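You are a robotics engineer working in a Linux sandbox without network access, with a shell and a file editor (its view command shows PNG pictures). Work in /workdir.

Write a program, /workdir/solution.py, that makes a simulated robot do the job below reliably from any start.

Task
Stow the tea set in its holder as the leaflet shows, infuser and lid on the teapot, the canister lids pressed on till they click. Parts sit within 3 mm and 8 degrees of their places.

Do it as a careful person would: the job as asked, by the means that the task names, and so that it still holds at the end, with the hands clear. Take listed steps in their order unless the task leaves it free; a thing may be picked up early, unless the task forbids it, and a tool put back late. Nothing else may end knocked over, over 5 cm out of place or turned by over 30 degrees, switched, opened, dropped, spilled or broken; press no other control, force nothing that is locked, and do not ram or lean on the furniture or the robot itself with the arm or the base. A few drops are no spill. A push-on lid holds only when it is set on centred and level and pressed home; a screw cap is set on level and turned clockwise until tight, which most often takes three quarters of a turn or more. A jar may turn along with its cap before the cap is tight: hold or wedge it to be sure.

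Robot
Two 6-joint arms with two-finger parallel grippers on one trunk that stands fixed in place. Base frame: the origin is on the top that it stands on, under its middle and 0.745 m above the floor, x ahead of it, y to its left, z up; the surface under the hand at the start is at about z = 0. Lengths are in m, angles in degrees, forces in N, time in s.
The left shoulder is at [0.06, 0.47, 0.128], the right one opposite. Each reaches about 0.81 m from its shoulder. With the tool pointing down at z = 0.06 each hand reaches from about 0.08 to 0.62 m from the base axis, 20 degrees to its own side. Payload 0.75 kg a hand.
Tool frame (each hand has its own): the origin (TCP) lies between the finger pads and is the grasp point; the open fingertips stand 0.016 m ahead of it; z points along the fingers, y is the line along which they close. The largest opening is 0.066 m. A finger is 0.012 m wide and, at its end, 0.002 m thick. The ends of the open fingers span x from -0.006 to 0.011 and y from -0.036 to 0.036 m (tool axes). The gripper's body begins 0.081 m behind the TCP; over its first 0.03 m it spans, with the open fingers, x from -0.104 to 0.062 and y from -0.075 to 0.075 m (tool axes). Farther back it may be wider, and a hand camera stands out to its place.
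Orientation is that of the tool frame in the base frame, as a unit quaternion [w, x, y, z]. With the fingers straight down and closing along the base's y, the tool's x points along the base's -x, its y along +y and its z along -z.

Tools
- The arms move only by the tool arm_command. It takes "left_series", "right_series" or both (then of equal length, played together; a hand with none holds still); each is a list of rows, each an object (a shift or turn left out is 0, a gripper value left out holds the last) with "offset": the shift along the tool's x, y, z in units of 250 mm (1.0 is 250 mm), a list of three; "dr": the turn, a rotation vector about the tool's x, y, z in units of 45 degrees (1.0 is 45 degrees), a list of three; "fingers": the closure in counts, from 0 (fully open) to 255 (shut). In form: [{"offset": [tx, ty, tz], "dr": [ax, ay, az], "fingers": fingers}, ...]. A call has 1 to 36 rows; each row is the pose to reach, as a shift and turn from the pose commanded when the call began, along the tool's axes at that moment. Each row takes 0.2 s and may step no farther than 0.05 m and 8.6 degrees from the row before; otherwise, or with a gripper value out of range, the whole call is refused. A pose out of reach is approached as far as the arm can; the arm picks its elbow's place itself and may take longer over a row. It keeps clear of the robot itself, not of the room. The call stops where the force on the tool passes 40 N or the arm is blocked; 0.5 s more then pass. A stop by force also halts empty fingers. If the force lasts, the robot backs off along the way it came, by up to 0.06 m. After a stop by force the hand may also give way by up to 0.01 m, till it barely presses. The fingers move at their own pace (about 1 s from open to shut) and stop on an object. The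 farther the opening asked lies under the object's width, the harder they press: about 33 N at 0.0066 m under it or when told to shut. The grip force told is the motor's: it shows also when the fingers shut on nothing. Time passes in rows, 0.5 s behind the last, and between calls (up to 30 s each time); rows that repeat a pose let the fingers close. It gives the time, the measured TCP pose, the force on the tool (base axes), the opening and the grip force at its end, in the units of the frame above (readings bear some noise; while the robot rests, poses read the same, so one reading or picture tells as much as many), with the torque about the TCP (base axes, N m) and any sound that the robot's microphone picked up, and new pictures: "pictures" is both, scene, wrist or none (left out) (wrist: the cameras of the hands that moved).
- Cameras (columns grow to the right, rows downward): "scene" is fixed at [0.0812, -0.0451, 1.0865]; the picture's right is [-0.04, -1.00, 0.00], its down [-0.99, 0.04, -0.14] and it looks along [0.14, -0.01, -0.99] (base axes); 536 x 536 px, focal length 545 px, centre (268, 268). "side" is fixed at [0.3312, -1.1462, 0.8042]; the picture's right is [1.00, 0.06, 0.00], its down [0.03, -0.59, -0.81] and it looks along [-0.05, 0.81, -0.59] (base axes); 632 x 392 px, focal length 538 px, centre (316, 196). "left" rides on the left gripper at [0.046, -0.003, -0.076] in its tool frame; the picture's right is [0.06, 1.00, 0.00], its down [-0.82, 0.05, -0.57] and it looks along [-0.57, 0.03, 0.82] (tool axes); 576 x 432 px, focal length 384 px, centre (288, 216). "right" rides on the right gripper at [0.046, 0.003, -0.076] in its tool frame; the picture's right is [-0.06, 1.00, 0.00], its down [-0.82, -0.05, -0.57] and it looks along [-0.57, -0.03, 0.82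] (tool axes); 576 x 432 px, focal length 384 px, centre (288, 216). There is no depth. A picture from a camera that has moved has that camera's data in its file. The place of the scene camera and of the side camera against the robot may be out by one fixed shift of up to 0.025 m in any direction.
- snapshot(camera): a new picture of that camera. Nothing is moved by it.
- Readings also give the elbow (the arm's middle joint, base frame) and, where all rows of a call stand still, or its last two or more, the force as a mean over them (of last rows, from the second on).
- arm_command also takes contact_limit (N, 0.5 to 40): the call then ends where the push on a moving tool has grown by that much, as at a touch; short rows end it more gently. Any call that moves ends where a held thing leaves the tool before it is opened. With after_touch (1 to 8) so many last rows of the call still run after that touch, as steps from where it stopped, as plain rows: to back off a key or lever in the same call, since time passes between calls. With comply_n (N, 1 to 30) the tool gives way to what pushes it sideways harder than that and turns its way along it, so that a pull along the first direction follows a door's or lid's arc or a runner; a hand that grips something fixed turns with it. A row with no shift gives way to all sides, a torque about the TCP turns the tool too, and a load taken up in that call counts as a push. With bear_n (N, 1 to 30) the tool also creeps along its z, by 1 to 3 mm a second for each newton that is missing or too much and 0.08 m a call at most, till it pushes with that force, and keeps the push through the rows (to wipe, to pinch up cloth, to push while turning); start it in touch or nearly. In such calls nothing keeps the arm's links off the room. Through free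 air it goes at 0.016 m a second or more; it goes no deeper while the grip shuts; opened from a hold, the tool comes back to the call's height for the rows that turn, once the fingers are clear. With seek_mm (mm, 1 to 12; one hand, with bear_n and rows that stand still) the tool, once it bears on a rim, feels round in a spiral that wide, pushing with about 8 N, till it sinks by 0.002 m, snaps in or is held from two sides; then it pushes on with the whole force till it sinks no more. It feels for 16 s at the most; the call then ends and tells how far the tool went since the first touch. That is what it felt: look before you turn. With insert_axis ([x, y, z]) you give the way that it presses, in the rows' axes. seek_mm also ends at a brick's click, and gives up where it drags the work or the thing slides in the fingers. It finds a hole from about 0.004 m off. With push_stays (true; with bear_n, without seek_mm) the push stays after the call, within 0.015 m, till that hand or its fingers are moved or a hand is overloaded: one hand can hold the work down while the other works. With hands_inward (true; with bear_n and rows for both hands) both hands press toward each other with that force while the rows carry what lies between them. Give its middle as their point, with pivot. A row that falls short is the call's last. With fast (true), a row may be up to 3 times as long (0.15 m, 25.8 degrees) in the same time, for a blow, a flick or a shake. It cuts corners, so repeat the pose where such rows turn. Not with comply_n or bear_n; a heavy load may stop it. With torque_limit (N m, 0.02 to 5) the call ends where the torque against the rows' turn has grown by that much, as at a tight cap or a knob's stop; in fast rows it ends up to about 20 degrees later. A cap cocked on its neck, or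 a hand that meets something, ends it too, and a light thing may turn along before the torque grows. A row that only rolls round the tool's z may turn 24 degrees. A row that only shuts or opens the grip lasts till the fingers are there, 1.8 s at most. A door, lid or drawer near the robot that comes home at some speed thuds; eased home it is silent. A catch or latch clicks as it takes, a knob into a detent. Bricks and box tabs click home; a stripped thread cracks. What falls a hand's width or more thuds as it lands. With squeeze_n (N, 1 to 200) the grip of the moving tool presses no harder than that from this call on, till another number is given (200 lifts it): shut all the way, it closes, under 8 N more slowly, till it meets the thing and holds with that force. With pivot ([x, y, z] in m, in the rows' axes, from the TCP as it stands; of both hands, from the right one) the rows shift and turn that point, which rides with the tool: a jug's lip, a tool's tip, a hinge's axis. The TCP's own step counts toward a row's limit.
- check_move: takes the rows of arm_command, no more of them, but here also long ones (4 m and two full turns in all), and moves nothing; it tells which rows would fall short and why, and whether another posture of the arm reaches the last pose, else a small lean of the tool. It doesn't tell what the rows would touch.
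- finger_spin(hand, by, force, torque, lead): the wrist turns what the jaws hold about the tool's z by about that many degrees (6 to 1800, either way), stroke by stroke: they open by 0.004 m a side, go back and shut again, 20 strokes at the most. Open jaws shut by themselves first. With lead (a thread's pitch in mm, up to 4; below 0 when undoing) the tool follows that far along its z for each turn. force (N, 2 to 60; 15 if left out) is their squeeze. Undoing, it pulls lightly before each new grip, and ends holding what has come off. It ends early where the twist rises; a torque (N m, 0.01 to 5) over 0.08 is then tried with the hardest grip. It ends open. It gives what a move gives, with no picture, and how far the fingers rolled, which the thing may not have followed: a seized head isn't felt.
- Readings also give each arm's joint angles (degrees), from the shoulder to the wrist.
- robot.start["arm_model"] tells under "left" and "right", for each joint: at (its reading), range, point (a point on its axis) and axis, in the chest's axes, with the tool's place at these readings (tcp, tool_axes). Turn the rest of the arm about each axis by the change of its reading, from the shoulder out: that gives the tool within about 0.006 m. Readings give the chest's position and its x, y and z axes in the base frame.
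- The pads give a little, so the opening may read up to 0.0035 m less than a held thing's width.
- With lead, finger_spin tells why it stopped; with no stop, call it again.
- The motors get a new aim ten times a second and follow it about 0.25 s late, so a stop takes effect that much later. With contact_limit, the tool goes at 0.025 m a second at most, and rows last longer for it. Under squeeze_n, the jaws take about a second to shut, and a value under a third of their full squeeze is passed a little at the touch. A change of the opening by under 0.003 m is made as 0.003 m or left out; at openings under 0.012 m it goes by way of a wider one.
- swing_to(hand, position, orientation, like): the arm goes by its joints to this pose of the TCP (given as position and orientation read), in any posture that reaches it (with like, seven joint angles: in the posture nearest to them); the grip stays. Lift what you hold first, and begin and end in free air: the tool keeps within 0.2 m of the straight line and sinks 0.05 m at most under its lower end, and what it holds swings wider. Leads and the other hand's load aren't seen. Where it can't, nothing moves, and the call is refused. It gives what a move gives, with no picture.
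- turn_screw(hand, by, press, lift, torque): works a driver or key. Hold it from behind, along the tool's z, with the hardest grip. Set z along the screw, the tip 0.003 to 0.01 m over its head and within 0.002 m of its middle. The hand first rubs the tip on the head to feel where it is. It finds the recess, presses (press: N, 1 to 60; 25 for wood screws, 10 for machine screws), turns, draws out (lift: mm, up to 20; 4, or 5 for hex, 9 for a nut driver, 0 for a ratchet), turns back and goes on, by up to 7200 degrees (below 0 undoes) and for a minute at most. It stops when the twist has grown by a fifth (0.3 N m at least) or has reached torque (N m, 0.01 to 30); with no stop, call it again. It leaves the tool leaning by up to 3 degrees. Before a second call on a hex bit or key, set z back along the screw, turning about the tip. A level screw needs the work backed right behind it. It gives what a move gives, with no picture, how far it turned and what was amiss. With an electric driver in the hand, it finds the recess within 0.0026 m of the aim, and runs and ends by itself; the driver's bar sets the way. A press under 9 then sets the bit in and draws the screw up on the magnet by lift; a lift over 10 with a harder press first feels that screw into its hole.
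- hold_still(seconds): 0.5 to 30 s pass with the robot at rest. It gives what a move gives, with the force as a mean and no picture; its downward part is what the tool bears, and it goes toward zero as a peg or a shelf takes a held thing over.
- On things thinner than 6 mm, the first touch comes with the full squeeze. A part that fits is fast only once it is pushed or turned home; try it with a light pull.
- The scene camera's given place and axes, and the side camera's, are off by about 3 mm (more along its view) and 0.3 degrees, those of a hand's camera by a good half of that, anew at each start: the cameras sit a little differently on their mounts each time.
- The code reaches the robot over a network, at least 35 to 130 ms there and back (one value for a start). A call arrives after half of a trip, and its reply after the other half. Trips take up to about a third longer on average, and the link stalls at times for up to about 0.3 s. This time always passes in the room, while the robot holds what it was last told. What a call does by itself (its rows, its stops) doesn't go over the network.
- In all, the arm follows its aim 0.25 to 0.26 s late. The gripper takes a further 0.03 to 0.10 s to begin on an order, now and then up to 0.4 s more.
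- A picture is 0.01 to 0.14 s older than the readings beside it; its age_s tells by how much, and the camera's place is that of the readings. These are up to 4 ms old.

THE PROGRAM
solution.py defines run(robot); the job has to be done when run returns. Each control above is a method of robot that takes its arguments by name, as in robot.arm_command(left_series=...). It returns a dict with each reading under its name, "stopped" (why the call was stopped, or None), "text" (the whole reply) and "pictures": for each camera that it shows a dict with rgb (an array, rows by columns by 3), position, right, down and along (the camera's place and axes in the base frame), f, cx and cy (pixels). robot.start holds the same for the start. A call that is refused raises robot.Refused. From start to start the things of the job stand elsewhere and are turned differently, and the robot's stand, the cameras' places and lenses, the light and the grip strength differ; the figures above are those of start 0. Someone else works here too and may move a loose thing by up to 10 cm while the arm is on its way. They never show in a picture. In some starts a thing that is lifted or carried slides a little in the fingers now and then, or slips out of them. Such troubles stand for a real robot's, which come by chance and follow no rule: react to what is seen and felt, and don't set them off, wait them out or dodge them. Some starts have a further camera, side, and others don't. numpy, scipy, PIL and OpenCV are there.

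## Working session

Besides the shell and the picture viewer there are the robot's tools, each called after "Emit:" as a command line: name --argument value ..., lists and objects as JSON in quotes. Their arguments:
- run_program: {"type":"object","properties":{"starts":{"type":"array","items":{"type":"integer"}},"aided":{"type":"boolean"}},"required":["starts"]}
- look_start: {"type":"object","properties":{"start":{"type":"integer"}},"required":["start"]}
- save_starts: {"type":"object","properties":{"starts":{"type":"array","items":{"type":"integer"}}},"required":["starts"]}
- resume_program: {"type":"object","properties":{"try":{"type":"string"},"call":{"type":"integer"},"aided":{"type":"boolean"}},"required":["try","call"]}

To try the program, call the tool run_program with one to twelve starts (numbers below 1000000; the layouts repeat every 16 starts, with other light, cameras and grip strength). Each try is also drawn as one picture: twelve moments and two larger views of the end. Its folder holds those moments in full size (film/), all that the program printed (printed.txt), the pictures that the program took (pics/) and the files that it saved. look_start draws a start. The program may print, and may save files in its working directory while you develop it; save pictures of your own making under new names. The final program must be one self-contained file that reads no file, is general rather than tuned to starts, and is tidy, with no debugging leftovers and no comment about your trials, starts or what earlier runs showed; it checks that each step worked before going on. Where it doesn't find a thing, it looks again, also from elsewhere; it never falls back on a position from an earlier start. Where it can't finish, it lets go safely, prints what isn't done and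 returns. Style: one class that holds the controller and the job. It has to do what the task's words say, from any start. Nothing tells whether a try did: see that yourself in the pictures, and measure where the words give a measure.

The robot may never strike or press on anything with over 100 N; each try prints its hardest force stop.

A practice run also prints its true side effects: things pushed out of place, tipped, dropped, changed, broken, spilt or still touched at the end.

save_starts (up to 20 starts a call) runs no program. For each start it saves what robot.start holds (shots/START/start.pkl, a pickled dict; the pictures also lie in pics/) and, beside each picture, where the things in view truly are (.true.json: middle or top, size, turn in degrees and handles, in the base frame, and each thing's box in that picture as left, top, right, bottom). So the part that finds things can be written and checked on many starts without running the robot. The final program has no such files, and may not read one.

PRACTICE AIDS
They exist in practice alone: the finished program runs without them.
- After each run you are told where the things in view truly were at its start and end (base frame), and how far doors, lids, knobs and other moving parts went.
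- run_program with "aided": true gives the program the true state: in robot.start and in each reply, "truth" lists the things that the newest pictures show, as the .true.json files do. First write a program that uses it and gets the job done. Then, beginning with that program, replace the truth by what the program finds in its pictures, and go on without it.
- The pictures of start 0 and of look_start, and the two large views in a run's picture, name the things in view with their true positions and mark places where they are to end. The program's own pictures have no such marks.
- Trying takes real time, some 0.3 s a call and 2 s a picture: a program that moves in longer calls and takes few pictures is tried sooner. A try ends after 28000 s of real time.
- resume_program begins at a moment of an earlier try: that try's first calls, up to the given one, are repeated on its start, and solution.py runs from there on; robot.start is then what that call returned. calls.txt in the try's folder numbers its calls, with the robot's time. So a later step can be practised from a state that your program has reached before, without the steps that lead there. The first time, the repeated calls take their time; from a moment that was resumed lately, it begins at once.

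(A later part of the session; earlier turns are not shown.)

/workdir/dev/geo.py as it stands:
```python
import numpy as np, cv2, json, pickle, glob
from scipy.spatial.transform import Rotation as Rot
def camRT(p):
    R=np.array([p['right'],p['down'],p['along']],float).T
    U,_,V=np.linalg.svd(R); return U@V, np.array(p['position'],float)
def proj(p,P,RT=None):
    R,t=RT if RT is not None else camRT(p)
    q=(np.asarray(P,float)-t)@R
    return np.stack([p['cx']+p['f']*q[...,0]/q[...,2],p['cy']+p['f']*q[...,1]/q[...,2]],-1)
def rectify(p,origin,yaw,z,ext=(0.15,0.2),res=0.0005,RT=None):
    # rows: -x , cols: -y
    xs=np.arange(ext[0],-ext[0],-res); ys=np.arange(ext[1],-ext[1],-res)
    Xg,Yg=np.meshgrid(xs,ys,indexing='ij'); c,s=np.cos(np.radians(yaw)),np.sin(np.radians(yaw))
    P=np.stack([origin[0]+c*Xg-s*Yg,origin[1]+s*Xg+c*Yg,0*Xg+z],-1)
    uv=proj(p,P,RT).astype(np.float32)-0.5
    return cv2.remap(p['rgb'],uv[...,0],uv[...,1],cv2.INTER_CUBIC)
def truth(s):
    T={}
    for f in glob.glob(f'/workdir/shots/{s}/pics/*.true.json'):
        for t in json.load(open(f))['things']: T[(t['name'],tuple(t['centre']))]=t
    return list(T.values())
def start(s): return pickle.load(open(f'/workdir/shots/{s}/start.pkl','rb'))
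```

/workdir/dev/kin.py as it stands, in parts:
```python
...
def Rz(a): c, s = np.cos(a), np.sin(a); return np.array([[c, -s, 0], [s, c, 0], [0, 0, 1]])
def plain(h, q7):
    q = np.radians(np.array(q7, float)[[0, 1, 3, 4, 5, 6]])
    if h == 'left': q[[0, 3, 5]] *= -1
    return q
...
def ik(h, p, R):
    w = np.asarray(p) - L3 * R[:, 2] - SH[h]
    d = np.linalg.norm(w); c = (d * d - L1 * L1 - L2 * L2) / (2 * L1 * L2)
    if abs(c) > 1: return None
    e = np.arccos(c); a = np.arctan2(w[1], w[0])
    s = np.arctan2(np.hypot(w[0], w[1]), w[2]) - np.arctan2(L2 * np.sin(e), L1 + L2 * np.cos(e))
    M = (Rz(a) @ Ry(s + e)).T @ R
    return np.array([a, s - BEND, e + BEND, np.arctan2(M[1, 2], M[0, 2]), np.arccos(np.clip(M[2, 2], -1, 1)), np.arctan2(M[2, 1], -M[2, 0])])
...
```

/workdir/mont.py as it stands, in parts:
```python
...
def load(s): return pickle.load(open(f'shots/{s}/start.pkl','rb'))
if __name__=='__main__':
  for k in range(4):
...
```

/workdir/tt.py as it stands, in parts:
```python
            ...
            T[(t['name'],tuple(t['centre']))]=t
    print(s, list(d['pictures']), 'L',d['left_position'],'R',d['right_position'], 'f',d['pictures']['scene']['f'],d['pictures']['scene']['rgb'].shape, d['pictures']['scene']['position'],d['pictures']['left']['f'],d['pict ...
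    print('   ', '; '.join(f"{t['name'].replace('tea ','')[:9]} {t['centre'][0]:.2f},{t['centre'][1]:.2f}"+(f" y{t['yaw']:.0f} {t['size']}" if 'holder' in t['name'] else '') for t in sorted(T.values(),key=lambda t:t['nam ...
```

Emit:
run_program --starts '[0,5,7]' --aided true

```text
start 0: the program ran to its end; ended at 214 s after 160 calls; force stops 0; side effects: none; picture: runs/003_start0/film.png
truly, at the start (base frame, m): tea set holder middle [0.347, 0.02, 0.015], turned -90.0 degrees; tasting cup middle [0.003, 0.323, 0.018], turned 171.0 degrees; aroma cup middle [0.091, 0.307, 0.025], turned 47.0 degrees; tasting cup middle [0.203, 0.278, 0.018], turned 6.0 degrees; aroma cup middle [0.181, 0.074, 0.025], turned 17.0 degrees; tasting cup middle [0.226, -0.249, 0.018], turned -35.0 degrees; aroma cup middle [0.541, -0.303, 0.025], turned 108.0 degrees; tasting cup middle [0.223, -0.441, 0.018], turned -53.0 degrees; aroma cup middle [0.401, -0.303, 0.025], turned 118.0 degrees; clay teapot middle [0.445, 0.279, 0.023], turned -162.0 degrees; tea infuser middle [0.238, 0.357, 0.019], turned 108.0 degrees; teapot lid middle [0.16, 0.152, 0.013], turned -84.0 degrees; tea pitcher middle [0.365, -0.233, 0.03], turned 17.0 degrees; black tea canister middle [0.425, -0.406, 0.03], turned -47.0 degrees; gold tea canister middle [0.132, -0.187, 0.03], turned -1.0 degrees; pair of tea tongs middle [0.311, 0.314, 0.008], turned -101.0 degrees
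truly, at the end (base frame, m): tea set holder middle [0.347, 0.02, 0.015], turned -90.0 degrees; tasting cup middle [0.003, 0.323, 0.018], turned 171.0 degrees; aroma cup middle [0.091, 0.307, 0.025], turned 47.0 degrees; tasting cup middle [0.203, 0.278, 0.018], turned 6.0 degrees; aroma cup middle [0.181, 0.074, 0.025], turned 17.0 degrees; tasting cup middle [0.226, -0.249, 0.018], turned -35.0 degrees; aroma cup middle [0.541, -0.303, 0.025], turned 108.0 degrees; tasting cup middle [0.223, -0.441, 0.018], turned -53.0 degrees; aroma cup middle [0.401, -0.303, 0.025], turned 118.0 degrees; clay teapot middle [0.445, 0.279, 0.023], turned -162.0 degrees; tea infuser middle [0.238, 0.357, 0.019], turned 108.0 degrees; teapot lid middle [0.16, 0.152, 0.013], turned -84.0 degrees; tea pitcher middle [0.365, -0.233, 0.03], turned 17.0 degrees; black tea canister middle [0.425, -0.406, 0.03], turned -47.0 degrees; gold tea canister middle [0.132, -0.187, 0.03], turned -1.0 degrees; pair of tea tongs middle [0.311, 0.314, 0.008], turned -101.0 degrees
9 0.1 None
hys1 right t 177.9 err mm [ -3.    0.  -15.3] deg [-1.74  1.    0.07] F [1.2, 2.1, -0.1] w 0.0659 0.0 None
hys1 right t 178.8 err mm [ -3.2  -4.4 -15. ] deg [-1.84  0.94  0.17] F [-0.3, -1.4, -1.1] w 0.0659 0.2 None
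hys1 right t 179.6 err mm [-0.7 -4.2 -8.7] deg [-1.1   0.57  0.17] F [-2.3, -3.0, -0.4] w 0.0659 0.1 None
hys2 right t 180.5 err mm [-0.7 -4.  -8.6] deg [-1.1   0.57  0.17] F [-1.2, -2.0, -0.6] w 0.0659 0.1 None
hys2 right t 181.3 err mm [ -1.1  -4.6 -10.5] deg [-1.32  0.71  0.17] F [-1.0, -1.1, -0.3] w 0.0659 0.2 None
hys2 right t 182.2 err mm [ -0.9  -4.8 -10.9] deg [-1.37  0.81  0.17] F [-0.4, -2.8, -0.7] w 0.0659 0.1 None
hys2 right t 183.0 err mm [ -1.   -4.8 -11.8] deg [-1.47  0.75  0.17] F [-0.5, -1.5, -1.0] w 0.0659 0.1 None
hys2 right t 183.9 err mm [ -1.2  -4.6 -12.3] deg [-1.53  0.85  0.17] F [-0.4, -0.9, 0.0] w 0.0659 0.0 None
hys2 right t 184.7 err mm [ -1.3  -4.4 -13.2] deg [-1.68  0.9   0.17] F [-1.0, -1.2, 0.1] w 0.0659 0.0 None
hys2 right t 185.6 err mm [ -0.9  -4.2 -12.6] deg [-1.68  0.9   0.17] F [0.0, -1.6, -1.2] w 0.0659 0.1 None
hys2 right t 186.4 err mm [ -0.5  -3.4 -10.8] deg [-1.47  0.75  0.17] F [0.3, -0.4, -0.2] w 0.0659 0.0 None
hys2 right t 187.2 err mm [-0.1 -2.6 -8.8] deg [-1.16  0.67  0.17] F [1.5, 1.3, -0.3] w 0.0659 0.1 None
hys2 right t 188.1 err mm [ 0.7 -1.5 -6.7] deg [-1.05  0.46  0.12] F [0.0, 0.2, 1.2] w 0.0659 0.1 None
hys2 right t 188.9 err mm [ 0.9 -1.4 -5.6] deg [-0.84  0.32  0.12] F [0.9, 0.6, 1.4] w 0.0659 0.1 None
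hys2 right t 189.8 err mm [ 0.8 -1.4 -5.2] deg [-0.74  0.38  0.12] F [0.6, -0.4, 1.4] w 0.0659 0.0 None
hys2 right t 190.6 err mm [ 0.9 -1.3 -4.4] deg [-0.68  0.28  0.17] F [0.2, -0.4, 0.4] w 0.0659 0.0 None
hys2 right t 191.4 err mm [ 0.9 -1.1 -3.9] deg [-0.52  0.23  0.17] F [1.2, 0.6, 0.3] w 0.0659 0.0 None
hys2 right t 192.3 err mm [ 0.8 -0.9 -4.3] deg [-0.68  0.28  0.17] F [0.2, 0.5, 1.8] w 0.0659 0.1 None
hys2 right t 193.2 err mm [ 0.4 -2.1 -5.2] deg [-0.74  0.38  0.17] F [0.6, 0.7, 0.0] w 0.0659 0.1 None
hys2 right t 194.0 err mm [ 0.8 -1.4 -4.5] deg [-0.68  0.28  0.17] F [0.4, 0.8, 0.7] w 0.0659 0.1 None
hys2 right t 194.9 err mm [-0.4 -3.1 -8.6] deg [-1.1   0.57  0.17] F [-1.3, -2.1, -0.1] w 0.0659 0.1 None
hys2 right t 195.7 err mm [ -1.   -3.6 -11.1] deg [-1.47  0.75  0.17] F [-0.7, -1.5, -1.0] w 0.0659 0.1 None
[0.2992, -0.0831, 0.1093]
[0.2994, -0.0826, 0.1098]
move right t 214.1 err mm [-2.4  3.3 -6.8] deg [ 0.39  0.98 -0.09] F [-1.0, 1.3, -1.3] w 0.0659 0.1 None

start 5: the program ran to its end; ended at 197 s after 160 calls; force stops 0; side effects: none; picture: runs/003_start5/film.png
truly, at the start (base frame, m): tea set holder middle [0.377, -0.088, 0.015], turned -91.0 degrees; tasting cup middle [0.11, 0.193, 0.018], turned 13.0 degrees; aroma cup middle [0.2, -0.024, 0.025], turned -59.0 degrees; tasting cup middle [0.292, 0.153, 0.018], turned 30.0 degrees; aroma cup middle [0.421, 0.148, 0.025], turned -130.0 degrees; tasting cup middle [0.376, -0.592, 0.018], turned -136.0 degrees; aroma cup middle [0.336, -0.352, 0.025], turned -115.0 degrees; tasting cup middle [0.029, -0.279, 0.018], turned 88.0 degrees; aroma cup middle [0.272, -0.316, 0.025], turned 94.0 degrees; clay teapot middle [0.209, 0.432, 0.023], turned 44.0 degrees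; tea infuser middle [0.251, 0.256, 0.019], turned 175.0 degrees; teapot lid middle [0.453, 0.26, 0.013], turned -166.0 degrees; tea pitcher middle [0.201, -0.184, 0.03], turned 82.0 degrees; black tea canister middle [0.183, -0.258, 0.03], turned 124.0 degrees; gold tea canister middle [0.536, -0.396, 0.03], turned -88.0 degrees; pair of tea tongs middle [0.143, 0.077, 0.008], turned 161.0 degrees
truly, at the end (base frame, m): tea set holder middle [0.377, -0.088, 0.015], turned -91.0 degrees; tasting cup middle [0.11, 0.193, 0.018], turned 13.0 degrees; aroma cup middle [0.2, -0.024, 0.025], turned -59.0 degrees; tasting cup middle [0.292, 0.153, 0.018], turned 30.0 degrees; aroma cup middle [0.421, 0.148, 0.025], turned -130.0 degrees; tasting cup middle [0.376, -0.592, 0.018], turned -136.0 degrees; aroma cup middle [0.336, -0.352, 0.025], turned -115.0 degrees; tasting cup middle [0.029, -0.279, 0.018], turned 88.0 degrees; aroma cup middle [0.272, -0.316, 0.025], turned 94.0 degrees; clay teapot middle [0.209, 0.432, 0.023], turned 44.0 degrees; tea infuser middle [0.251, 0.256, 0.019], turned 175.0 degrees; teapot lid middle [0.453, 0.26, 0.013], turned -166.0 degrees; tea pitcher middle [0.201, -0.184, 0.03], turned 82.0 degrees; black tea canister middle [0.183, -0.258, 0.03], turned 124.0 degrees; gold tea canister middle [0.536, -0.396, 0.03], turned -88.0 degrees; pair of tea tongs middle [0.143, 0.077, 0.008], turned 161.0 degrees
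5  0.9  -0.06] F [1.5, 3.1, -0.5] w 0.066 0.1 None
hys1 right t 164.0 err mm [-2.   1.7 -8.6] deg [-1.1   1.01 -0.06] F [1.9, 1.6, -0.5] w 0.066 0.0 None
hys1 right t 164.8 err mm [-2.  -2.4 -8.5] deg [-1.1   1.01 -0.06] F [0.4, 0.8, -0.6] w 0.066 0.1 None
hys1 right t 165.6 err mm [-1.7 -5.1 -6.8] deg [-1.    0.8  -0.06] F [-1.2, 0.1, -0.8] w 0.066 0.0 None
hys2 right t 166.3 err mm [-1.7 -4.8 -6.6] deg [-1.    0.8  -0.06] F [-1.4, -1.3, -1.1] w 0.066 0.0 None
hys2 right t 167.1 err mm [-2.2 -4.8 -8.1] deg [-1.1   1.01 -0.16] F [-0.1, -2.0, -0.9] w 0.066 0.0 None
hys2 right t 167.9 err mm [-2.4 -4.7 -8.6] deg [-1.1   1.01 -0.16] F [-0.7, -1.6, -0.5] w 0.066 0.0 None
hys2 right t 168.7 err mm [-2.4 -4.6 -9.9] deg [-1.25  1.06 -0.06] F [-0.6, -1.4, -2.3] w 0.066 0.1 None
hys2 right t 169.4 err mm [ -2.4  -4.8 -10.7] deg [-1.4   1.12 -0.06] F [-0.3, -1.4, -1.8] w 0.066 0.1 None
hys2 right t 170.2 err mm [ -2.5  -4.7 -11.4] deg [-1.45  1.22 -0.06] F [-0.7, -0.8, -1.4] w 0.066 0.0 None
hys2 right t 170.9 err mm [ -3.   -4.9 -12.9] deg [-1.65  1.38 -0.06] F [0.4, -0.7, -1.3] w 0.066 0.1 None
hys2 right t 171.7 err mm [ -2.9  -4.7 -10.7] deg [-1.65  1.38 -0.06] F [-0.9, -0.7, -1.4] w 0.066 0.1 None
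hys2 right t 172.5 err mm [-1.9 -3.8 -8.7] deg [-1.3   1.17 -0.06] F [0.2, -1.0, -0.6] w 0.066 0.0 None
hys2 right t 173.2 err mm [-1.3 -3.1 -6.5] deg [-1.05  0.9  -0.06] F [-0.3, -0.1, 0.2] w 0.066 0.1 None
hys2 right t 174.0 err mm [-0.2 -2.  -4.6] deg [-0.7   0.69 -0.06] F [0.5, 0.3, 0.7] w 0.066 0.1 None
hys2 right t 174.8 err mm [-0.1 -1.7 -3.4] deg [-0.6   0.48 -0.06] F [1.8, 1.2, 1.4] w 0.066 0.1 None
hys2 right t 175.5 err mm [ 0.4 -1.2 -2.3] deg [-0.45  0.42 -0.06] F [0.8, 0.9, 0.8] w 0.066 0.0 None
hys2 right t 176.3 err mm [ 0.6 -0.7 -1.7] deg [-0.4   0.32 -0.06] F [0.5, 0.1, 0.0] w 0.066 0.0 None
hys2 right t 177.1 err mm [ 0.1 -1.  -1.9] deg [-0.45  0.42 -0.06] F [0.6, 0.8, 2.1] w 0.066 0.0 None
hys2 right t 177.8 err mm [ 0.1 -1.2 -2.2] deg [-0.4   0.32 -0.06] F [-0.1, -0.2, 1.1] w 0.066 0.0 None
hys2 right t 178.6 err mm [ 0.  -1.4 -2.4] deg [-0.4   0.32 -0.06] F [0.6, 0.3, 0.3] w 0.066 0.0 None
hys2 right t 179.4 err mm [-1.2 -2.8 -6.6] deg [-0.8   0.64 -0.06] F [-0.2, -0.5, -0.5] w 0.066 0.1 None
hys2 right t 180.1 err mm [ -2.6  -4.5 -10.3] deg [-1.3   1.17 -0.06] F [0.0, 0.3, -0.2] w 0.066 0.0 None
[0.2974, -0.1921, 0.1103]
[0.2978, -0.1911, 0.1115]
move right t 197.4 err mm [-2.2  1.7 -5.4] deg [0.37 0.87 0.13] F [-0.9, 0.4, -1.9] w 0.066 0.0 None

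start 7: the program ran to its end; ended at 195 s after 160 calls; force stops 0; side effects: none; picture: runs/003_start7/film.png
truly, at the start (base frame, m): tea set holder middle [0.383, 0.122, 0.015], turned -88.0 degrees; tasting cup middle [0.233, 0.439, 0.018], turned -85.0 degrees; aroma cup middle [0.194, 0.334, 0.025], turned 47.0 degrees; tasting cup middle [0.102, 0.322, 0.018], turned -45.0 degrees; aroma cup middle [0.505, 0.475, 0.025], turned 68.0 degrees; tasting cup middle [0.193, -0.297, 0.018], turned -136.0 degrees; aroma cup middle [0.404, -0.141, 0.025], turned -14.0 degrees; tasting cup middle [0.216, -0.146, 0.018], turned -98.0 degrees; aroma cup middle [0.307, -0.182, 0.025], turned -3.0 degrees; clay teapot middle [0.365, 0.371, 0.023], turned 139.0 degrees; tea infuser middle [0.154, 0.57, 0.019], turned -101.0 degrees; teapot lid middle [0.407, 0.482, 0.013], turned 180.0 degrees; tea pitcher middle [0.292, -0.105, 0.03], turned -73.0 degrees; black tea canister middle [0.094, -0.294, 0.03], turned -28.0 degrees; gold tea canister middle [0.5, -0.23, 0.03], turned -56.0 degrees; pair of tea tongs middle [0.062, 0.157, 0.008], turned 82.0 degrees
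truly, at the end (base frame, m): tea set holder middle [0.383, 0.122, 0.015], turned -88.0 degrees; tasting cup middle [0.233, 0.439, 0.018], turned -85.0 degrees; aroma cup middle [0.194, 0.334, 0.025], turned 47.0 degrees; tasting cup middle [0.102, 0.322, 0.018], turned -45.0 degrees; aroma cup middle [0.505, 0.475, 0.025], turned 68.0 degrees; tasting cup middle [0.193, -0.297, 0.018], turned -136.0 degrees; aroma cup middle [0.404, -0.141, 0.025], turned -14.0 degrees; tasting cup middle [0.216, -0.146, 0.018], turned -98.0 degrees; aroma cup middle [0.307, -0.182, 0.025], turned -3.0 degrees; clay teapot middle [0.365, 0.371, 0.023], turned 139.0 degrees; tea infuser middle [0.154, 0.57, 0.019], turned -101.0 degrees; teapot lid middle [0.407, 0.482, 0.013], turned 180.0 degrees; tea pitcher middle [0.292, -0.105, 0.03], turned -73.0 degrees; black tea canister middle [0.094, -0.294, 0.03], turned -28.0 degrees; gold tea canister middle [0.5, -0.23, 0.03], turned -56.0 degrees; pair of tea tongs middle [0.062, 0.157, 0.008], turned 82.0 degrees
.0 None
hys1 right t 160.6 err mm [ -3.1   0.1 -21.9] deg [-1.97  1.2   0.01] F [1.8, 4.4, -0.6] w 0.066 0.1 None
hys1 right t 161.3 err mm [ -2.3  -2.7 -17.2] deg [-1.59  1.03  0.01] F [-1.9, -2.3, -0.9] w 0.066 0.2 None
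hys1 right t 162.1 err mm [ -0.7  -3.3 -10.9] deg [-1.15  0.77  0.01] F [-2.1, -3.7, -1.1] w 0.066 0.0 None
hys2 right t 162.8 err mm [ -0.7  -3.3 -10.9] deg [-1.15  0.77  0.01] F [-2.0, -3.2, -1.6] w 0.066 0.0 None
hys2 right t 163.6 err mm [ -0.4  -2.7 -11.5] deg [-1.15  0.77  0.01] F [-2.2, -3.9, -0.6] w 0.066 0.1 None
hys2 right t 164.3 err mm [ -0.6  -3.1 -11.3] deg [-1.21  0.86  0.01] F [-2.3, -3.7, -0.7] w 0.066 0.1 None
hys2 right t 165.1 err mm [ -0.3  -2.2 -10.9] deg [-1.15  0.77  0.01] F [-1.7, -3.5, -0.5] w 0.066 0.0 None
hys2 right t 165.8 err mm [ -0.4  -2.4 -10.8] deg [-1.15  0.77  0.01] F [-1.2, -4.2, -0.4] w 0.066 0.1 None
hys2 right t 166.6 err mm [ -0.4  -2.6 -11.6] deg [-1.21  0.86  0.01] F [-2.1, -4.1, -0.3] w 0.066 0.0 None
hys2 right t 167.3 err mm [ -0.5  -2.8 -12.3] deg [-1.21  0.86  0.01] F [-0.9, -4.6, -0.9] w 0.066 0.1 None
hys2 right t 168.1 err mm [ -0.3  -2.3 -10.1] deg [-1.15  0.77  0.01] F [-0.7, -1.4, 0.2] w 0.066 0.1 None
hys2 right t 168.8 err mm [ 0.  -1.5 -8.4] deg [-0.94  0.63  0.01] F [-0.4, -0.4, 0.2] w 0.066 0.0 None
hys2 right t 169.6 err mm [ 0.4 -0.6 -7.1] deg [-0.62  0.56  0.01] F [1.6, 1.4, 0.1] w 0.066 0.0 None
hys2 right t 170.3 err mm [ 0.2 -1.3 -9.8] deg [-0.94  0.63  0.01] F [1.9, 1.6, 0.8] w 0.066 0.1 None
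hys2 right t 171.1 err mm [  0.1  -1.6 -11.8] deg [-1.06  0.83  0.01] F [0.4, 1.9, 1.8] w 0.066 0.1 None
hys2 right t 171.9 err mm [ -0.2  -2.  -12.1] deg [-1.15  0.77  0.01] F [1.2, 1.8, 0.9] w 0.066 0.0 None
hys2 right t 172.6 err mm [ -0.2  -1.6 -11.9] deg [-1.15  0.77  0.01] F [2.2, 2.2, 0.8] w 0.066 0.0 None
hys2 right t 173.4 err mm [  0.2  -1.6 -11.8] deg [-1.06  0.83  0.01] F [0.9, 0.9, -0.1] w 0.066 0.0 None
hys2 right t 174.1 err mm [  0.3  -1.3 -10.1] deg [-1.    0.73  0.01] F [0.9, 1.8, 1.3] w 0.066 0.1 None
hys2 right t 174.9 err mm [  0.3  -0.5 -10.4] deg [-0.94  0.63  0.01] F [1.4, 1.6, 0.4] w 0.066 0.0 None
hys2 right t 175.6 err mm [ -0.5  -2.5 -14.5] deg [-1.37  0.9   0.01] F [0.6, -1.2, -1.0] w 0.066 0.0 None
hys2 right t 176.4 err mm [ -1.   -3.6 -16.1] deg [-1.75  1.07  0.01] F [-0.7, -2.6, -1.3] w 0.066 0.0 None
[0.299, 0.0188, 0.1048]
[0.2993, 0.0194, 0.1059]
move right t 195.0 err mm [-1.3  2.2 -5.5] deg [ 0.37  0.87 -0.21] F [-0.8, 0.6, -1.6] w 0.066 0.0 None
```

```bash
cd /workdir; python3 -c "import matplotlib; print(matplotlib.__version__)"; python3 - <<'EOF'
import sys; sys.path.insert(0,'dev')
from kin import *; from base import quat2R; import pickle
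np.set_printoptions(linewidth=200,suppress=True)
for s,h in ((0,'left'),(7,'right')):
    L=pickle.load(open(f'runs/003_start{s}/log.pkl','rb'))
    prev=None;n=0
    print(s,h)
    for t,c,r in L:
        if not t.startswith('hys'): continue
        if np.linalg.norm(c[h][0][2]-0.25)<0.01: continue
        qc=np.degrees(ik(h,*c[h])); q=np.degrees(plain(h,r[h+'_joint angles']))
        if prev is not None and t in('hys0','hys2') : print(t,(qc-prev)[[0,1,2,4]].round(2),(q-qc).round(1))
        prev=qc
EOF
```

```text
0 left
hys0 [ 0.22  0.21 -0.31  0.1 ] [ 0.1  1.5  0.5 -0.  -0.1  0.2]
hys0 [ 0.22  0.21 -0.31  0.1 ] [-0.1  1.3  0.8 -0.  -0.1  0.1]
hys0 [ 0.22  0.21 -0.31  0.1 ] [-0.2  1.1  1.  -0.  -0.1  0. ]
hys0 [ 0.22  0.21 -0.31  0.1 ] [-0.2  0.9  0.9 -0.   0.1  0. ]
hys0 [ 0.22  0.21 -0.32  0.1 ] [-0.2  0.7  0.8 -0.   0.1  0. ]
hys0 [ 0.22  0.22 -0.32  0.11] [-0.4  0.5  0.9 -0.   0.1 -0.1]
hys0 [-0.22 -0.22  0.32 -0.11] [-0.   0.7  0.5 -0.   0.1  0.1]
hys0 [-0.22 -0.21  0.32 -0.1 ] [ 0.2  0.9  0.2 -0.   0.1  0.3]
hys0 [-0.22 -0.21  0.31 -0.1 ] [ 0.4  1.1  0.1 -0.   0.1  0.5]
hys0 [-0.22 -0.21  0.31 -0.1 ] [ 0.4  1.3 -0.2 -0.   0.2  0.5]
hys0 [-0.22 -0.21  0.31 -0.1 ] [ 0.4  1.5 -0.3 -0.   0.2  0.5]
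hys0 [-0.22 -0.21  0.31 -0.1 ] [ 0.5  1.7 -0.2 -0.   0.2  0.5]
hys0 [-0.22 -0.21  0.3  -0.1 ] [ 0.5  1.9 -0.3 -0.   0.3  0.5]
hys0 [-0.22 -0.2   0.3  -0.1 ] [ 0.5  1.8 -0.1 -0.   0.1  0.4]
hys0 [-0.23 -0.2   0.3  -0.09] [ 0.5  1.8 -0.1 -0.   0.2  0.5]
hys0 [-0.23 -0.2   0.29 -0.09] [ 0.6  1.8  0.  -0.   0.1  0.5]
hys0 [ 0.45  0.41 -0.59  0.19] [ 0.   1.3  0.6 -0.   0.   0. ]
hys0 [ 0.45  0.41 -0.6   0.19] [-0.2  0.9  0.9 -0.  -0.1 -0. ]
hys2 [0. 0. 0. 0.] [-0.2  1.8 -0.4 -0.1  0.4 -0.1]
hys2 [ 0.   -0.1  -0.24  0.35] [-0.2  1.9 -0.1 -0.1  0.2 -0.1]
hys2 [ 0.   -0.1  -0.25  0.35] [-0.2  2.   0.1 -0.1  0.1 -0.1]
hys2 [ 0.   -0.1  -0.25  0.35] [-0.1  2.   0.4 -0.1  0.2 -0. ]
hys2 [ 0.   -0.1  -0.25  0.35] [-0.1  1.9  0.6 -0.1  0.1  0. ]
hys2 [ 0.   -0.09 -0.26  0.35] [-0.1  1.8  0.7 -0.1  0.2 -0. ]
hys2 [ 0.   -0.09 -0.26  0.35] [-0.1  1.7  0.9 -0.1 -0.1 -0. ]
hys2 [ 0.    0.09  0.26 -0.35] [-0.1  1.6  0.5 -0.1  0.3 -0. ]
hys2 [ 0.    0.09  0.26 -0.35] [-0.1  1.5  0.2 -0.1  0.4  0. ]
hys2 [ 0.    0.1   0.25 -0.35] [-0.1  1.4 -0.  -0.1  0.3 -0. ]
hys2 [ 0.    0.1   0.25 -0.35] [-0.1  1.3 -0.2 -0.1  0.3 -0. ]
hys2 [ 0.    0.1   0.25 -0.35] [-0.1  1.2 -0.2 -0.1  0.3 -0. ]
hys2 [ 0.    0.1   0.24 -0.35] [-0.1  1.1  0.  -0.1  0.2 -0. ]
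hys2 [ 0.    0.11  0.24 -0.35] [-0.   1.  -0.2 -0.1  0.3  0. ]
hys2 [ 0.    0.11  0.24 -0.35] [-0.   0.9 -0.2 -0.1  0.3 -0. ]
hys2 [ 0.    0.11  0.24 -0.35] [-0.   0.8 -0.1 -0.1  0.3 -0. ]
hys2 [ 0.    0.11  0.23 -0.35] [-0.   0.7 -0.1 -0.1  0.2  0. ]
hys2 [ 0.   -0.22 -0.47  0.69] [-0.   0.9  0.3 -0.1  0.1  0.1]
hys2 [ 0.   -0.21 -0.48  0.69] [-0.   1.1  0.8 -0.1  0.   0.1]
7 right
hys0 [-0.19  0.3  -0.55  0.25] [ 0.1  0.8  0.8  0.2 -0.3 -0.3]
hys0 [-0.19  0.31 -0.56  0.25] [ 0.3  0.7  1.   0.2 -0.2 -0.1]
hys0 [-0.19  0.31 -0.57  0.26] [ 0.2  0.4  1.3  0.2 -0.4  0.1]
hys0 [-0.19  0.32 -0.59  0.27] [ 0.3  0.5  1.2  0.2 -0.3  0.1]
hys0 [-0.19  0.33 -0.6   0.28] [ 0.2  0.6  1.   0.2 -0.2  0.2]
hys0 [-0.18  0.33 -0.62  0.28] [ 0.3  0.5  1.2  0.2 -0.3  0.2]
hys0 [ 0.18 -0.33  0.62 -0.28] [ 0.   1.1  0.2  0.2  0.1 -0.1]
hys0 [ 0.19 -0.33  0.6  -0.28] [-0.1  1.4  0.4  0.2 -0.1 -0.3]
hys0 [ 0.19 -0.32  0.59 -0.27] [-0.3  1.7  0.   0.2  0.  -0.4]
hys0 [ 0.19 -0.31  0.57 -0.26] [-0.3  2.1 -0.   0.2 -0.  -0.5]
hys0 [ 0.19 -0.31  0.56 -0.25] [-0.4  2.2  0.3  0.2 -0.2 -0.6]
hys0 [ 0.19 -0.3   0.55 -0.25] [-0.5  2.3  0.3  0.2 -0.1 -0.6]
hys0 [ 0.19 -0.29  0.53 -0.24] [-0.3  2.4  0.   0.2  0.  -0.5]
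hys0 [ 0.19 -0.29  0.52 -0.24] [-0.4  2.3 -0.   0.2  0.1 -0.5]
hys0 [ 0.19 -0.28  0.51 -0.23] [-0.4  2.3 -0.   0.2  0.1 -0.5]
hys0 [ 0.19 -0.28  0.5  -0.23] [-0.4  2.3  0.1  0.2 -0.1 -0.6]
hys0 [-0.38  0.56 -1.01  0.46] [ 0.   1.7  1.2  0.2 -0.4 -0.2]
hys0 [-0.38  0.58 -1.06  0.48] [ 0.2  1.1  0.9  0.2 -0.1  0.1]
hys2 [0. 0. 0. 0.] [-0.2  0.6  1.1  0.2 -0.3 -0.2]
hys2 [ 0.    0.03 -0.44  0.41] [-0.2  0.7  0.9  0.2 -0.2 -0.2]
hys2 [ 0.    0.04 -0.45  0.41] [-0.2  0.7  0.9  0.2 -0.1 -0.2]
hys2 [ 0.    0.04 -0.46  0.42] [-0.2  0.9  0.5  0.2  0.1 -0.2]
hys2 [ 0.    0.05 -0.47  0.42] [-0.2  0.8  0.6  0.2  0.  -0.2]
hys2 [ 0.    0.05 -0.48  0.43] [-0.2  0.8  0.8  0.2 -0.1 -0.2]
hys2 [ 0.    0.06 -0.49  0.43] [-0.2  0.7  1.1  0.2 -0.3 -0.2]
hys2 [ 0.   -0.06  0.49 -0.43] [-0.2  0.9  0.5  0.2  0.  -0.2]
hys2 [ 0.   -0.05  0.48 -0.43] [-0.1  0.9  0.1  0.2  0.2 -0.2]
hys2 [ 0.   -0.05  0.47 -0.42] [-0.1  1.  -0.3  0.2  0.3 -0.2]
hys2 [ 0.   -0.04  0.46 -0.42] [-0.1  1.   0.   0.2  0.1 -0.2]
hys2 [ 0.   -0.04  0.45 -0.41] [-0.1  1.   0.4  0.2 -0.1 -0.2]
hys2 [ 0.   -0.03  0.44 -0.41] [-0.1  1.2  0.3  0.2 -0.  -0.2]
hys2 [ 0.   -0.02  0.43 -0.4 ] [-0.1  1.2  0.2  0.2 -0.  -0.2]
hys2 [ 0.   -0.02  0.42 -0.4 ] [-0.1  1.2  0.1  0.2 -0.  -0.2]
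hys2 [ 0.   -0.02  0.41 -0.39] [-0.1  1.2 -0.2  0.2  0.3 -0.2]
hys2 [ 0.   -0.01  0.4  -0.39] [-0.1  1.2 -0.2  0.2  0.1 -0.2]
hys2 [ 0.    0.03 -0.81  0.79] [-0.1  1.2  0.7  0.2 -0.1 -0.2]
hys2 [ 0.    0.04 -0.85  0.8 ] [-0.1  1.1  1.1  0.2 -0.2 -0.2]Traceback (most recent call last):
  File "<string>", line 1, in <module>
    import matplotlib; print(matplotlib.__version__)
    ^^^^^^^^^^^^^^^^^
ModuleNotFoundError: No module named 'matplotlib'
```

```bash
cd /workdir; cat > dev/holderfit.py <<'EOF'
import numpy as np, cv2, pickle, sys
from scipy.spatial.transform import Rotation as Rot
from scipy.optimize import least_squares
from geo import *
TOP=0.03
G0=dict(xt=-0.050,xa=0.010,xf=0.075,y1=0.037,y2=0.111,rt=0.0235,ra=0.0155,yb=0.130,yg=-0.130,rc=0.021,yp=-0.051,rp=0.024,yt=0.050,rtp=0.030,
        sx=-0.096,sy0=0.072,sy1=-0.072,sw0=0.004,sw1=0.011,hy=-0.005,hw=0.004,bx0=-0.118,bx1=0.118,by=0.165)
def model(g):
    P=[];N=[];I=[]
    def circ(x,y,r,i,n=40):
        a=np.linspace(0,2*np.pi,n,endpoint=False); u=np.c_[np.cos(a),np.sin(a)]
        P.append([x,y]+r*u);N.append(u);I.append([i]*n)
    def line(a,b,nrm,i,n):
        t=np.linspace(0,1,n+2)[1:-1,None]; P.append(np.array(a)*(1-t)+np.array(b)*t);N.append(np.tile(nrm,(n,1)));I.append([i]*n)
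    for k,y in enumerate((g['y2'],g['y1'],-g['y1'],-g['y2'])):
        circ(g['xt'],y,g['rt'],k);circ(g['xa'],y,g['ra'],4+k,30)
    circ(g['xf'],g['yb'],g['rc'],8);circ(g['xf'],g['yg'],g['rc'],9);circ(g['xf'],g['yp'],g['rp'],10)
    a=np.linspace(-1.2,np.pi+1.2,40);u=np.c_[np.cos(a),np.sin(a)];P.append([g['xf'],g['yt']]+g['rtp']*u);N.append(u);I.append([11]*40)
    for s in (1,-1):
        line([g['sx']+s*g['sw0'],g['sy0']],[g['sx']+s*g['sw1'],g['sy1']],[s,0.05],12,20)
        line([g['xf']+s*g['hw'],g['hy']],[g['xf']+s*g['hw'],0.018],[s,0],13,5)
        line([-0.1,s*g['by']],[0.1,s*g['by']],[0,-s],14,25)
    line([g['sx']-0.003,g['sy0']],[g['sx']+0.003,g['sy0']],[0,1],12,2);line([g['sx']-0.01,g['sy1']],[g['sx']+0.01,g['sy1']],[0,-1],12,4)
    line([g['xf']-0.003,g['hy']],[g['xf']+0.003,g['hy']],[0,-1],13,2)
    line([g['bx0'],-0.15],[g['bx0'],0.15],[1,0],14,30);line([g['bx1'],-0.15],[g['bx1'],0.15],[-1,0],14,30)
    P=np.vstack(P);N=np.vstack(N)
    return np.c_[P,np.full(len(P),TOP)],np.c_[N,np.zeros(len(P))],np.concatenate(I)
def samp(im,uv):
    sh=uv.shape[:-1]; u=(uv.reshape(-1,1,2)-0.5).astype(np.float32)
    if len(u)>30000: 
        return np.concatenate([samp(im,uv.reshape(-1,2)[i:i+30000]) for i in range(0,len(u),30000)]).reshape(sh+im.shape[2:])
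    return cv2.remap(im,u,None,cv2.INTER_LINEAR,borderMode=cv2.BORDER_REPLICATE).reshape(sh+im.shape[2:])
def imnormals(p,P,N,RT):
    T=np.cross(N,[0,0,1.0]); uv=proj(p,P,RT); t=proj(p,P+1e-4*T,RT)-uv; n=np.c_[t[:,1],-t[:,0]]; n/=np.linalg.norm(n,axis=1)[:,None]
    n*=np.sign(np.sum(n*(proj(p,P+1e-4*N,RT)-uv),1))[:,None]; return uv,n
def fingermask(p):
    m=np.zeros(p['rgb'].shape[:2],np.uint8)
    cv2.fillPoly(m,[np.array([[0,140],[165,100],[185,170],[90,432],[0,432]]),np.array([[576,140],[410,100],[390,170],[485,432],[576,432]])],1); return m
def pert(RT,x): return Rot.from_rotvec(x[:3]).as_matrix()@RT[0],RT[1]+x[3:6]
def search(p,F,W,P,N,RT,rad):
    uv,n=imnormals(p,P,N,RT); H,Wd=F.shape
    z=((P-RT[1])@RT[0])[:,2]
    v=(z>0.02)&(uv[:,0]>4)&(uv[:,0]<Wd-4)&(uv[:,1]>4)&(uv[:,1]<H-4)
    v[v]=fingermask(p)[uv[v,1].astype(int),uv[v,0].astype(int)]==0
    idx=np.where(v)[0]; s=np.arange(-rad-3,rad+3.01,0.5)
    pts=uv[idx,None]+s[None,:,None]*n[idx,None]; f=samp(F,pts); w=samp(W,pts)
    g=(f[:,8:-4]-f[:,4:-8])*(w[:,12:]>0.5); k=np.clip(g.argmax(1),1,g.shape[1]-2); r=np.arange(len(k))
    a,b,c=g[r,k-1],g[r,k],g[r,k+1]; off=np.clip(0.5*(a-c)/np.minimum(a-2*b+c,-1e-6),-1,1)
    d=s[6:-6][k]+0.5*off; good=b>0.2*f[r,k+12]
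    return idx[good],(uv[idx]+d[:,None]*n[idx])[good],n[idx][good]
def fitpose(p,RT,g):
    P,N,I=model(g); im=p['rgb'].astype(np.float32); F=cv2.GaussianBlur(im[...,0],(0,0),0.7)
    W=((im[...,0]-im[...,2]>0.3*im[...,0])&(im[...,0]>60)).astype(np.float32)
    Wb=cv2.GaussianBlur(W,(0,0),3); fm=fingermask(p); best=None
    for rz in np.radians([-6,-4,-2,0,2,4,6]):
      for dz in (-0.01,0,0.01):
        RT2=pert(RT,np.r_[RT[0][:,2]*rz,RT[0][:,2]*dz]); uv,n=imnormals(p,P[::2],N[::2],RT2)
        v=(abs(uv[:,0]-288)<340)&(abs(uv[:,1]-216)<270)&(((P[::2]-RT2[1])@RT2[0])[:,2]>0.02); uv=uv[v];n=n[v]
        sh=np.stack(np.meshgrid(np.arange(-60,61,4),np.arange(-60,61,4)),-1).reshape(-1,1,2)
        sc=((samp(Wb,uv+4*n+sh)-samp(Wb,uv-4*n+sh))*(samp(fm,uv+sh)==0)).sum(1); k=sc.argmax()
        if best is None or sc[k]>best[0]: best=(sc[k],RT2,sh[k,0])
    RT=best[1]; RT=pert(RT,np.r_[RT[0]@np.array([best[2][1],-best[2][0],0])/p['f'],0,0,0])
    for rad in (14,10,6,3,2):
        idx,obs,n=search(p,F,W,P,N,RT,rad)
        res=lambda x:np.sum((proj(p,P[idx],pert(RT,x))-obs)*n,1)
        o=least_squares(res,np.zeros(6),loss='cauchy',f_scale=rad/5,x_scale=[1,1,1,.2,.2,.2]); RT=pert(RT,o.x)
    return RT,idx,obs,n,np.median(abs(o.fun))
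if __name__=='__main__':
    D=[]
    for s in (0,5,7):
        L=pickle.load(open(f'/workdir/runs/003_start{s}/log.pkl','rb')); h=[t for t in truth(s) if 'holder' in t['name']][0]
        Rh=Rot.from_euler('z',h['yaw']+90,degrees=True).as_matrix(); th=np.array(h['centre'])*[1,1,0]
        for t,c,r in L:
            if t!='hold': continue
            hand,p=list(r['pictures'].items())[0]; R,tt=camRT(p); RT0=(Rh.T@R,Rh.T@(tt-th))
            D.append(dict(s=s,hand=hand,p=p,r=r,RT=RT0,Rh=Rh,th=th))
    g=dict(G0); keys=[k for k in g if k!='by']
    for it in range(3):
        for d in D:
            d['RT'],d['idx'],d['obs'],d['n'],d['med']=fitpose(d['p'],d['RT'],g)
        print([(len(d['idx']),round(d['med'],2)) for d in D][::4])
        U=[d for d in D if len(d['idx'])>100 and d['med']<(1.0 if it==0 else 0.4)]
        # Schur-style: alternate free linearisation
        P0=model(g)[0]; dP=[(model({**g,k:g[k]+1e-5})[0]-P0)/1e-5 for k in keys]; A=[];b=[]
        for d in U:
            f=lambda P,x:np.sum((proj(d['p'],P[d['idx']],pert(d['RT'],x))-d['obs'])*d['n'],1)
            r0=f(P0,np.zeros(6)); w=1/np.sqrt(1+(r0/(1.5 if it==0 else 0.5))**2)
            Jc=np.array([(f(P0,e*1e-6)-r0)/1e-6 for e in np.eye(6)]).T*w[:,None]; Jg=np.array([(f(P0+1e-6*q,np.zeros(6))-r0)/1e-6 for q in dP]).T*w[:,None]
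            Q=np.eye(len(r0))-Jc@np.linalg.pinv(Jc); A.append(Q@Jg);b.append(Q@(r0*w))
        A=np.vstack(A);b=np.concatenate(b); con=np.zeros((1,len(keys)));con[0,keys.index('bx0')]=con[0,keys.index('bx1')]=1e6
        dx=np.linalg.lstsq(np.vstack([A,con]),-np.r_[b,0],rcond=None)[0]
        for k,v in zip(keys,dx): g[k]+=v
        print(len(U),{k:round(float(v)*1e3,2) for k,v in g.items()})
    pickle.dump((g,D),open('/workdir/v/hold.pkl','wb'))
EOF
cd dev; time python3 holderfit.py
```

```text
[(225, np.float64(0.94)), (426, np.float64(0.68)), (266, np.float64(0.43)), (303, np.float64(0.62)), (232, np.float64(0.77)), (316, np.float64(0.62)), (405, np.float64(0.69)), (203, np.float64(0.46)), (209, np.float64(0.73)), (147, np.float64(0.89)), (250, np.float64(0.76)), (266, np.float64(0.51)), (395, np.float64(0.64)), (153, np.float64(0.7)), (248, np.float64(0.88)), (149, np.float64(0.54)), (165, np.float64(0.84)), (238, np.float64(0.9)), (224, np.float64(0.48)), (359, np.float64(0.65)), (375, np.float64(0.57)), (392, np.float64(0.48)), (182, np.float64(0.67)), (371, np.float64(0.34))]
94 {'xt': -49.09, 'xa': 10.87, 'xf': 75.8, 'y1': 36.96, 'y2': 110.9, 'rt': 23.89, 'ra': 16.2, 'yb': 129.9, 'yg': -129.9, 'rc': 21.65, 'yp': -50.98, 'rp': 25.09, 'yt': 48.25, 'rtp': 30.64, 'sx': -95.9, 'sy0': 71.25, 'sy1': -71.23, 'sw0': 4.68, 'sw1': 11.67, 'hy': -7.22, 'hw': 4.54, 'bx0': -118.04, 'bx1': 118.04, 'by': 165.0}
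[(229, np.float64(0.23)), (439, np.float64(0.14)), (276, np.float64(0.08)), (310, np.float64(0.12)), (269, np.float64(0.27)), (361, np.float64(0.23)), (405, np.float64(0.11)), (214, np.float64(0.13)), (213, np.float64(0.13)), (148, np.float64(0.19)), (259, np.float64(0.13)), (269, np.float64(0.12)), (397, np.float64(0.09)), (174, np.float64(0.31)), (252, np.float64(0.25)), (151, np.float64(0.24)), (165, np.float64(0.23)), (253, np.float64(0.25)), (220, np.float64(0.1)), (360, np.float64(0.09)), (373, np.float64(0.13)), (389, np.float64(0.16)), (181, np.float64(0.08)), (369, np.float64(0.15))]
95 {'xt': -49.0, 'xa': 10.95, 'xf': 75.87, 'y1': 36.97, 'y2': 110.9, 'rt': 23.93, 'ra': 16.29, 'yb': 129.89, 'yg': -129.88, 'rc': 21.73, 'yp': -50.96, 'rp': 25.22, 'yt': 48.08, 'rtp': 30.71, 'sx': -95.93, 'sy0': 71.19, 'sy1': -71.19, 'sw0': 4.75, 'sw1': 11.76, 'hy': -7.53, 'hw': 4.58, 'bx0': -118.04, 'bx1': 118.04, 'by': 165.0}
[(229, np.float64(0.16)), (439, np.float64(0.12)), (276, np.float64(0.06)), (308, np.float64(0.08)), (269, np.float64(0.19)), (361, np.float64(0.17)), (404, np.float64(0.07)), (211, np.float64(0.1)), (213, np.float64(0.15)), (148, np.float64(0.11)), (260, np.float64(0.11)), (269, np.float64(0.19)), (395, np.float64(0.07)), (174, np.float64(0.21)), (252, np.float64(0.16)), (151, np.float64(0.14)), (165, np.float64(0.13)), (253, np.float64(0.15)), (220, np.float64(0.07)), (362, np.float64(0.06)), (373, np.float64(0.16)), (389, np.float64(0.19)), (181, np.float64(0.09)), (369, np.float64(0.22))]
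95 {'xt': -48.99, 'xa': 10.97, 'xf': 75.89, 'y1': 36.97, 'y2': 110.89, 'rt': 23.94, 'ra': 16.31, 'yb': 129.89, 'yg': -129.88, 'rc': 21.75, 'yp': -50.96, 'rp': 25.25, 'yt': 48.01, 'rtp': 30.73, 'sx': -95.93, 'sy0': 71.18, 'sy1': -71.19, 'sw0': 4.76, 'sw1': 11.78, 'hy': -7.6, 'hw': 4.59, 'bx0': -118.04, 'bx1': 118.04, 'by': 165.0}
real	1m44.745s
user	1m34.540s
sys	0m10.924s
```

```bash
cd /workdir/dev; cat > errm.py <<'EOF'
import pickle,numpy as np
from kin import *; from geo import *; from base import quat2R
from scipy.optimize import least_squares
np.set_printoptions(linewidth=200,suppress=True,precision=2)
g,D=pickle.load(open('/workdir/v/hold.pkl','rb'))
for s in (0,5):
  for h in ('left','right'):
    print(s,h)
    for d in [d for d in D if d['s']==s and d['hand']==h][:10]:
        R,t=d['Rh']@d['RT'][0],d['Rh']@d['RT'][1]+d['th']; R0,t0=camRT(d['p'])
        q=plain(h,d['r'][h+'_joint angles']); A=Rz(q[0]); p0=np.array(d['r'][h+'_position']); p=t+R@R0.T@(p0-t0)
        print(np.degrees(q).round(0),'rot(arm frame)',A.T@np.degrees(Rot.from_matrix(R@R0.T).as_rotvec()),'tcp',A.T@(p-p0)*1e3, len(d['idx']))
EOF
python3 errm.py
```

```text
0 left
[-51.  12.  94.  -1.  89.  -5.] rot(arm frame) [-1.57 -1.12  1.02] tcp [ 1.49 -3.96 -0.83] 229
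[-51.  28.  70.  -2.  85. -33.] rot(arm frame) [-1.66 -0.67  1.06] tcp [-0.73 -2.09 -0.17] 179
[-45.  17.  94. -20.  56.  57.] rot(arm frame) [-1.59 -0.48  1.87] tcp [ 3.06 -3.59  2.91] 316
[-66.  43.  38.   5.  92. -34.] rot(arm frame) [-1.75 -0.95  0.42] tcp [ 0.07 -1.11  0.41] 226
[-40.  -1. 108. -12.  60.  38.] rot(arm frame) [-1.67 -0.54  1.61] tcp [ 3.56 -4.44  2.38] 439
[-52.  11.  87. -14.  72.  51.] rot(arm frame) [-1.86 -0.79  1.55] tcp [ 1.28 -2.79  1.82] 267
[-45.  18.  90.  -4.  78. -33.] rot(arm frame) [-1.5  -0.66  1.27] tcp [ 0.92 -2.37 -0.12] 138
[-64.  -9. 108.   2.  80. -47.] rot(arm frame) [-1.77 -0.75  1.1 ] tcp [ 1.58 -2.83 -0.33] 267
[-67.   8.  87.  -1.  78.  10.] rot(arm frame) [-1.7  -0.8   1.31] tcp [ 1.99 -3.62  1.36] 276
[-76.  -8. 107.  16.  68. -51.] rot(arm frame) [-1.91 -0.94  0.79] tcp [ 1.57 -2.33  0.91] 432
0 right
[ 60.  53.  30. -10. 108. -47.] rot(arm frame) [ 4.07 -1.26 -1.85] tcp [-4.05  3.25  3.83] 269
[ 50.  -4. 117.   7.  61. -49.] rot(arm frame) [ 3.76 -0.46 -3.04] tcp [3.54 5.06 5.91] 356
[ 53.  40.  50.  -7. 102. -30.] rot(arm frame) [ 4.03 -0.88 -1.84] tcp [-3.68  3.65  2.37] 300
[ 62.  42.  44.   4. 100.  43.] rot(arm frame) [ 3.98 -0.62 -1.5 ] tcp [-1.49  2.24  6.9 ] 332
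[ 55.  34.  64.  -3.  89. -32.] rot(arm frame) [ 4.05 -0.72 -2.4 ] tcp [-1.26  4.69  4.4 ] 361
[ 55.  36.  46. -11. 108. -51.] rot(arm frame) [ 4.29 -1.08 -1.64] tcp [-2.8   3.15  0.28] 493
[65. 20. 78. -0. 82. -1.] rot(arm frame) [ 4.   -0.77 -2.14] tcp [-0.35  3.11  6.33] 395
[63. 21. 74. -0. 85. 30.] rot(arm frame) [ 4.09 -0.73 -1.89] tcp [-0.85  3.53  5.7 ] 379
[64. 21. 71.  2. 93. 27.] rot(arm frame) [ 3.94 -0.86 -1.97] tcp [-0.67  2.79  5.57] 404
[ 43.  17.  94.  14.  56. -48.] rot(arm frame) [ 3.94 -0.29 -3.05] tcp [1.19 2.23 7.07] 371
5 left
[-57.  34.  60.  -1. 101.  -5.] rot(arm frame) [-2.71  1.76 -0.49] tcp [-5.37  3.27  6.09] 213
[-51.  37.  60. -18.  68.  50.] rot(arm frame) [-2.26  1.58 -1.08] tcp [-6.19  3.67  5.15] 305
[-48.  18.  84. -11.  65.  37.] rot(arm frame) [-2.33  1.69 -0.78] tcp [-4.3   3.47  3.51] 462
[-56.  36.  48. -13.  85.  46.] rot(arm frame) [-2.23  1.58 -1.21] tcp [-8.8   5.21  5.32] 246
[-51.  40.  55.  -4.  93. -34.] rot(arm frame) [-2.66  1.82 -0.71] tcp [-2.67  3.06  5.52] 148
[-66.  12.  82.   2.  84. -46.] rot(arm frame) [-2.62  1.62 -0.28] tcp [-5.3   4.19  3.68] 256
[-68.  34.  48.  -1.  92.   9.] rot(arm frame) [-2.46  1.6  -0.92] tcp [-10.16   4.45   5.24] 271
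[-76.  14.  81.  15.  73. -48.] rot(arm frame) [-2.46  1.55  0.08] tcp [-8.23  5.39  2.34] 393
[-63.  43.  48.  -4.  93. -58.] rot(arm frame) [-2.6   1.57 -0.74] tcp [-4.93  4.61  6.52] 260
[-71.  49.  31.   1.  98. -20.] rot(arm frame) [-2.58  1.65 -0.83] tcp [-8.42  3.7   6.38] 324
5 right
[ 54.   4. 101.   0.  75.   0.] rot(arm frame) [ 2.41 -1.94 -2.18] tcp [1.06 9.88 0.16] 395
[51.  7. 95. -0. 79. 30.] rot(arm frame) [ 2.49 -1.98 -1.89] tcp [1.82 9.38 0.13] 340
[65. 27. 57.  0. 98. 59.] rot(arm frame) [ 2.38 -2.02 -1.28] tcp [4.26 7.73 0.01] 366
[53.  6. 92.  2. 87. 27.] rot(arm frame) [ 2.4  -2.   -2.06] tcp [ 2.68 10.02  0.07] 385
[54. 30. 70. -0. 76.  1.] rot(arm frame) [ 2.47 -2.07 -2.07] tcp [0.77 7.29 0.94] 174
[ 50.  16.  93.  -2.  76. -31.] rot(arm frame) [ 2.39 -1.99 -2.44] tcp [-0.36  8.52 -0.1 ] 312
[ 58.   0. 108. -18.  66.  70.] rot(arm frame) [ 2.59 -2.02 -1.71] tcp [ 2.26  8.86 -1.85] 228
[53. 34. 61.  0. 85. -5.] rot(arm frame) [ 2.34 -1.95 -1.92] tcp [0.61 7.54 0.88] 191
[ 51.   6. 105.  -3.  67.  50.] rot(arm frame) [ 2.37 -2.06 -2.33] tcp [2.88 8.83 0.32] 252
[ 50.  26.  58.   0. 100.  11.] rot(arm frame) [ 2.5  -2.   -1.45] tcp [ 0.61  7.89 -0.13] 343
```

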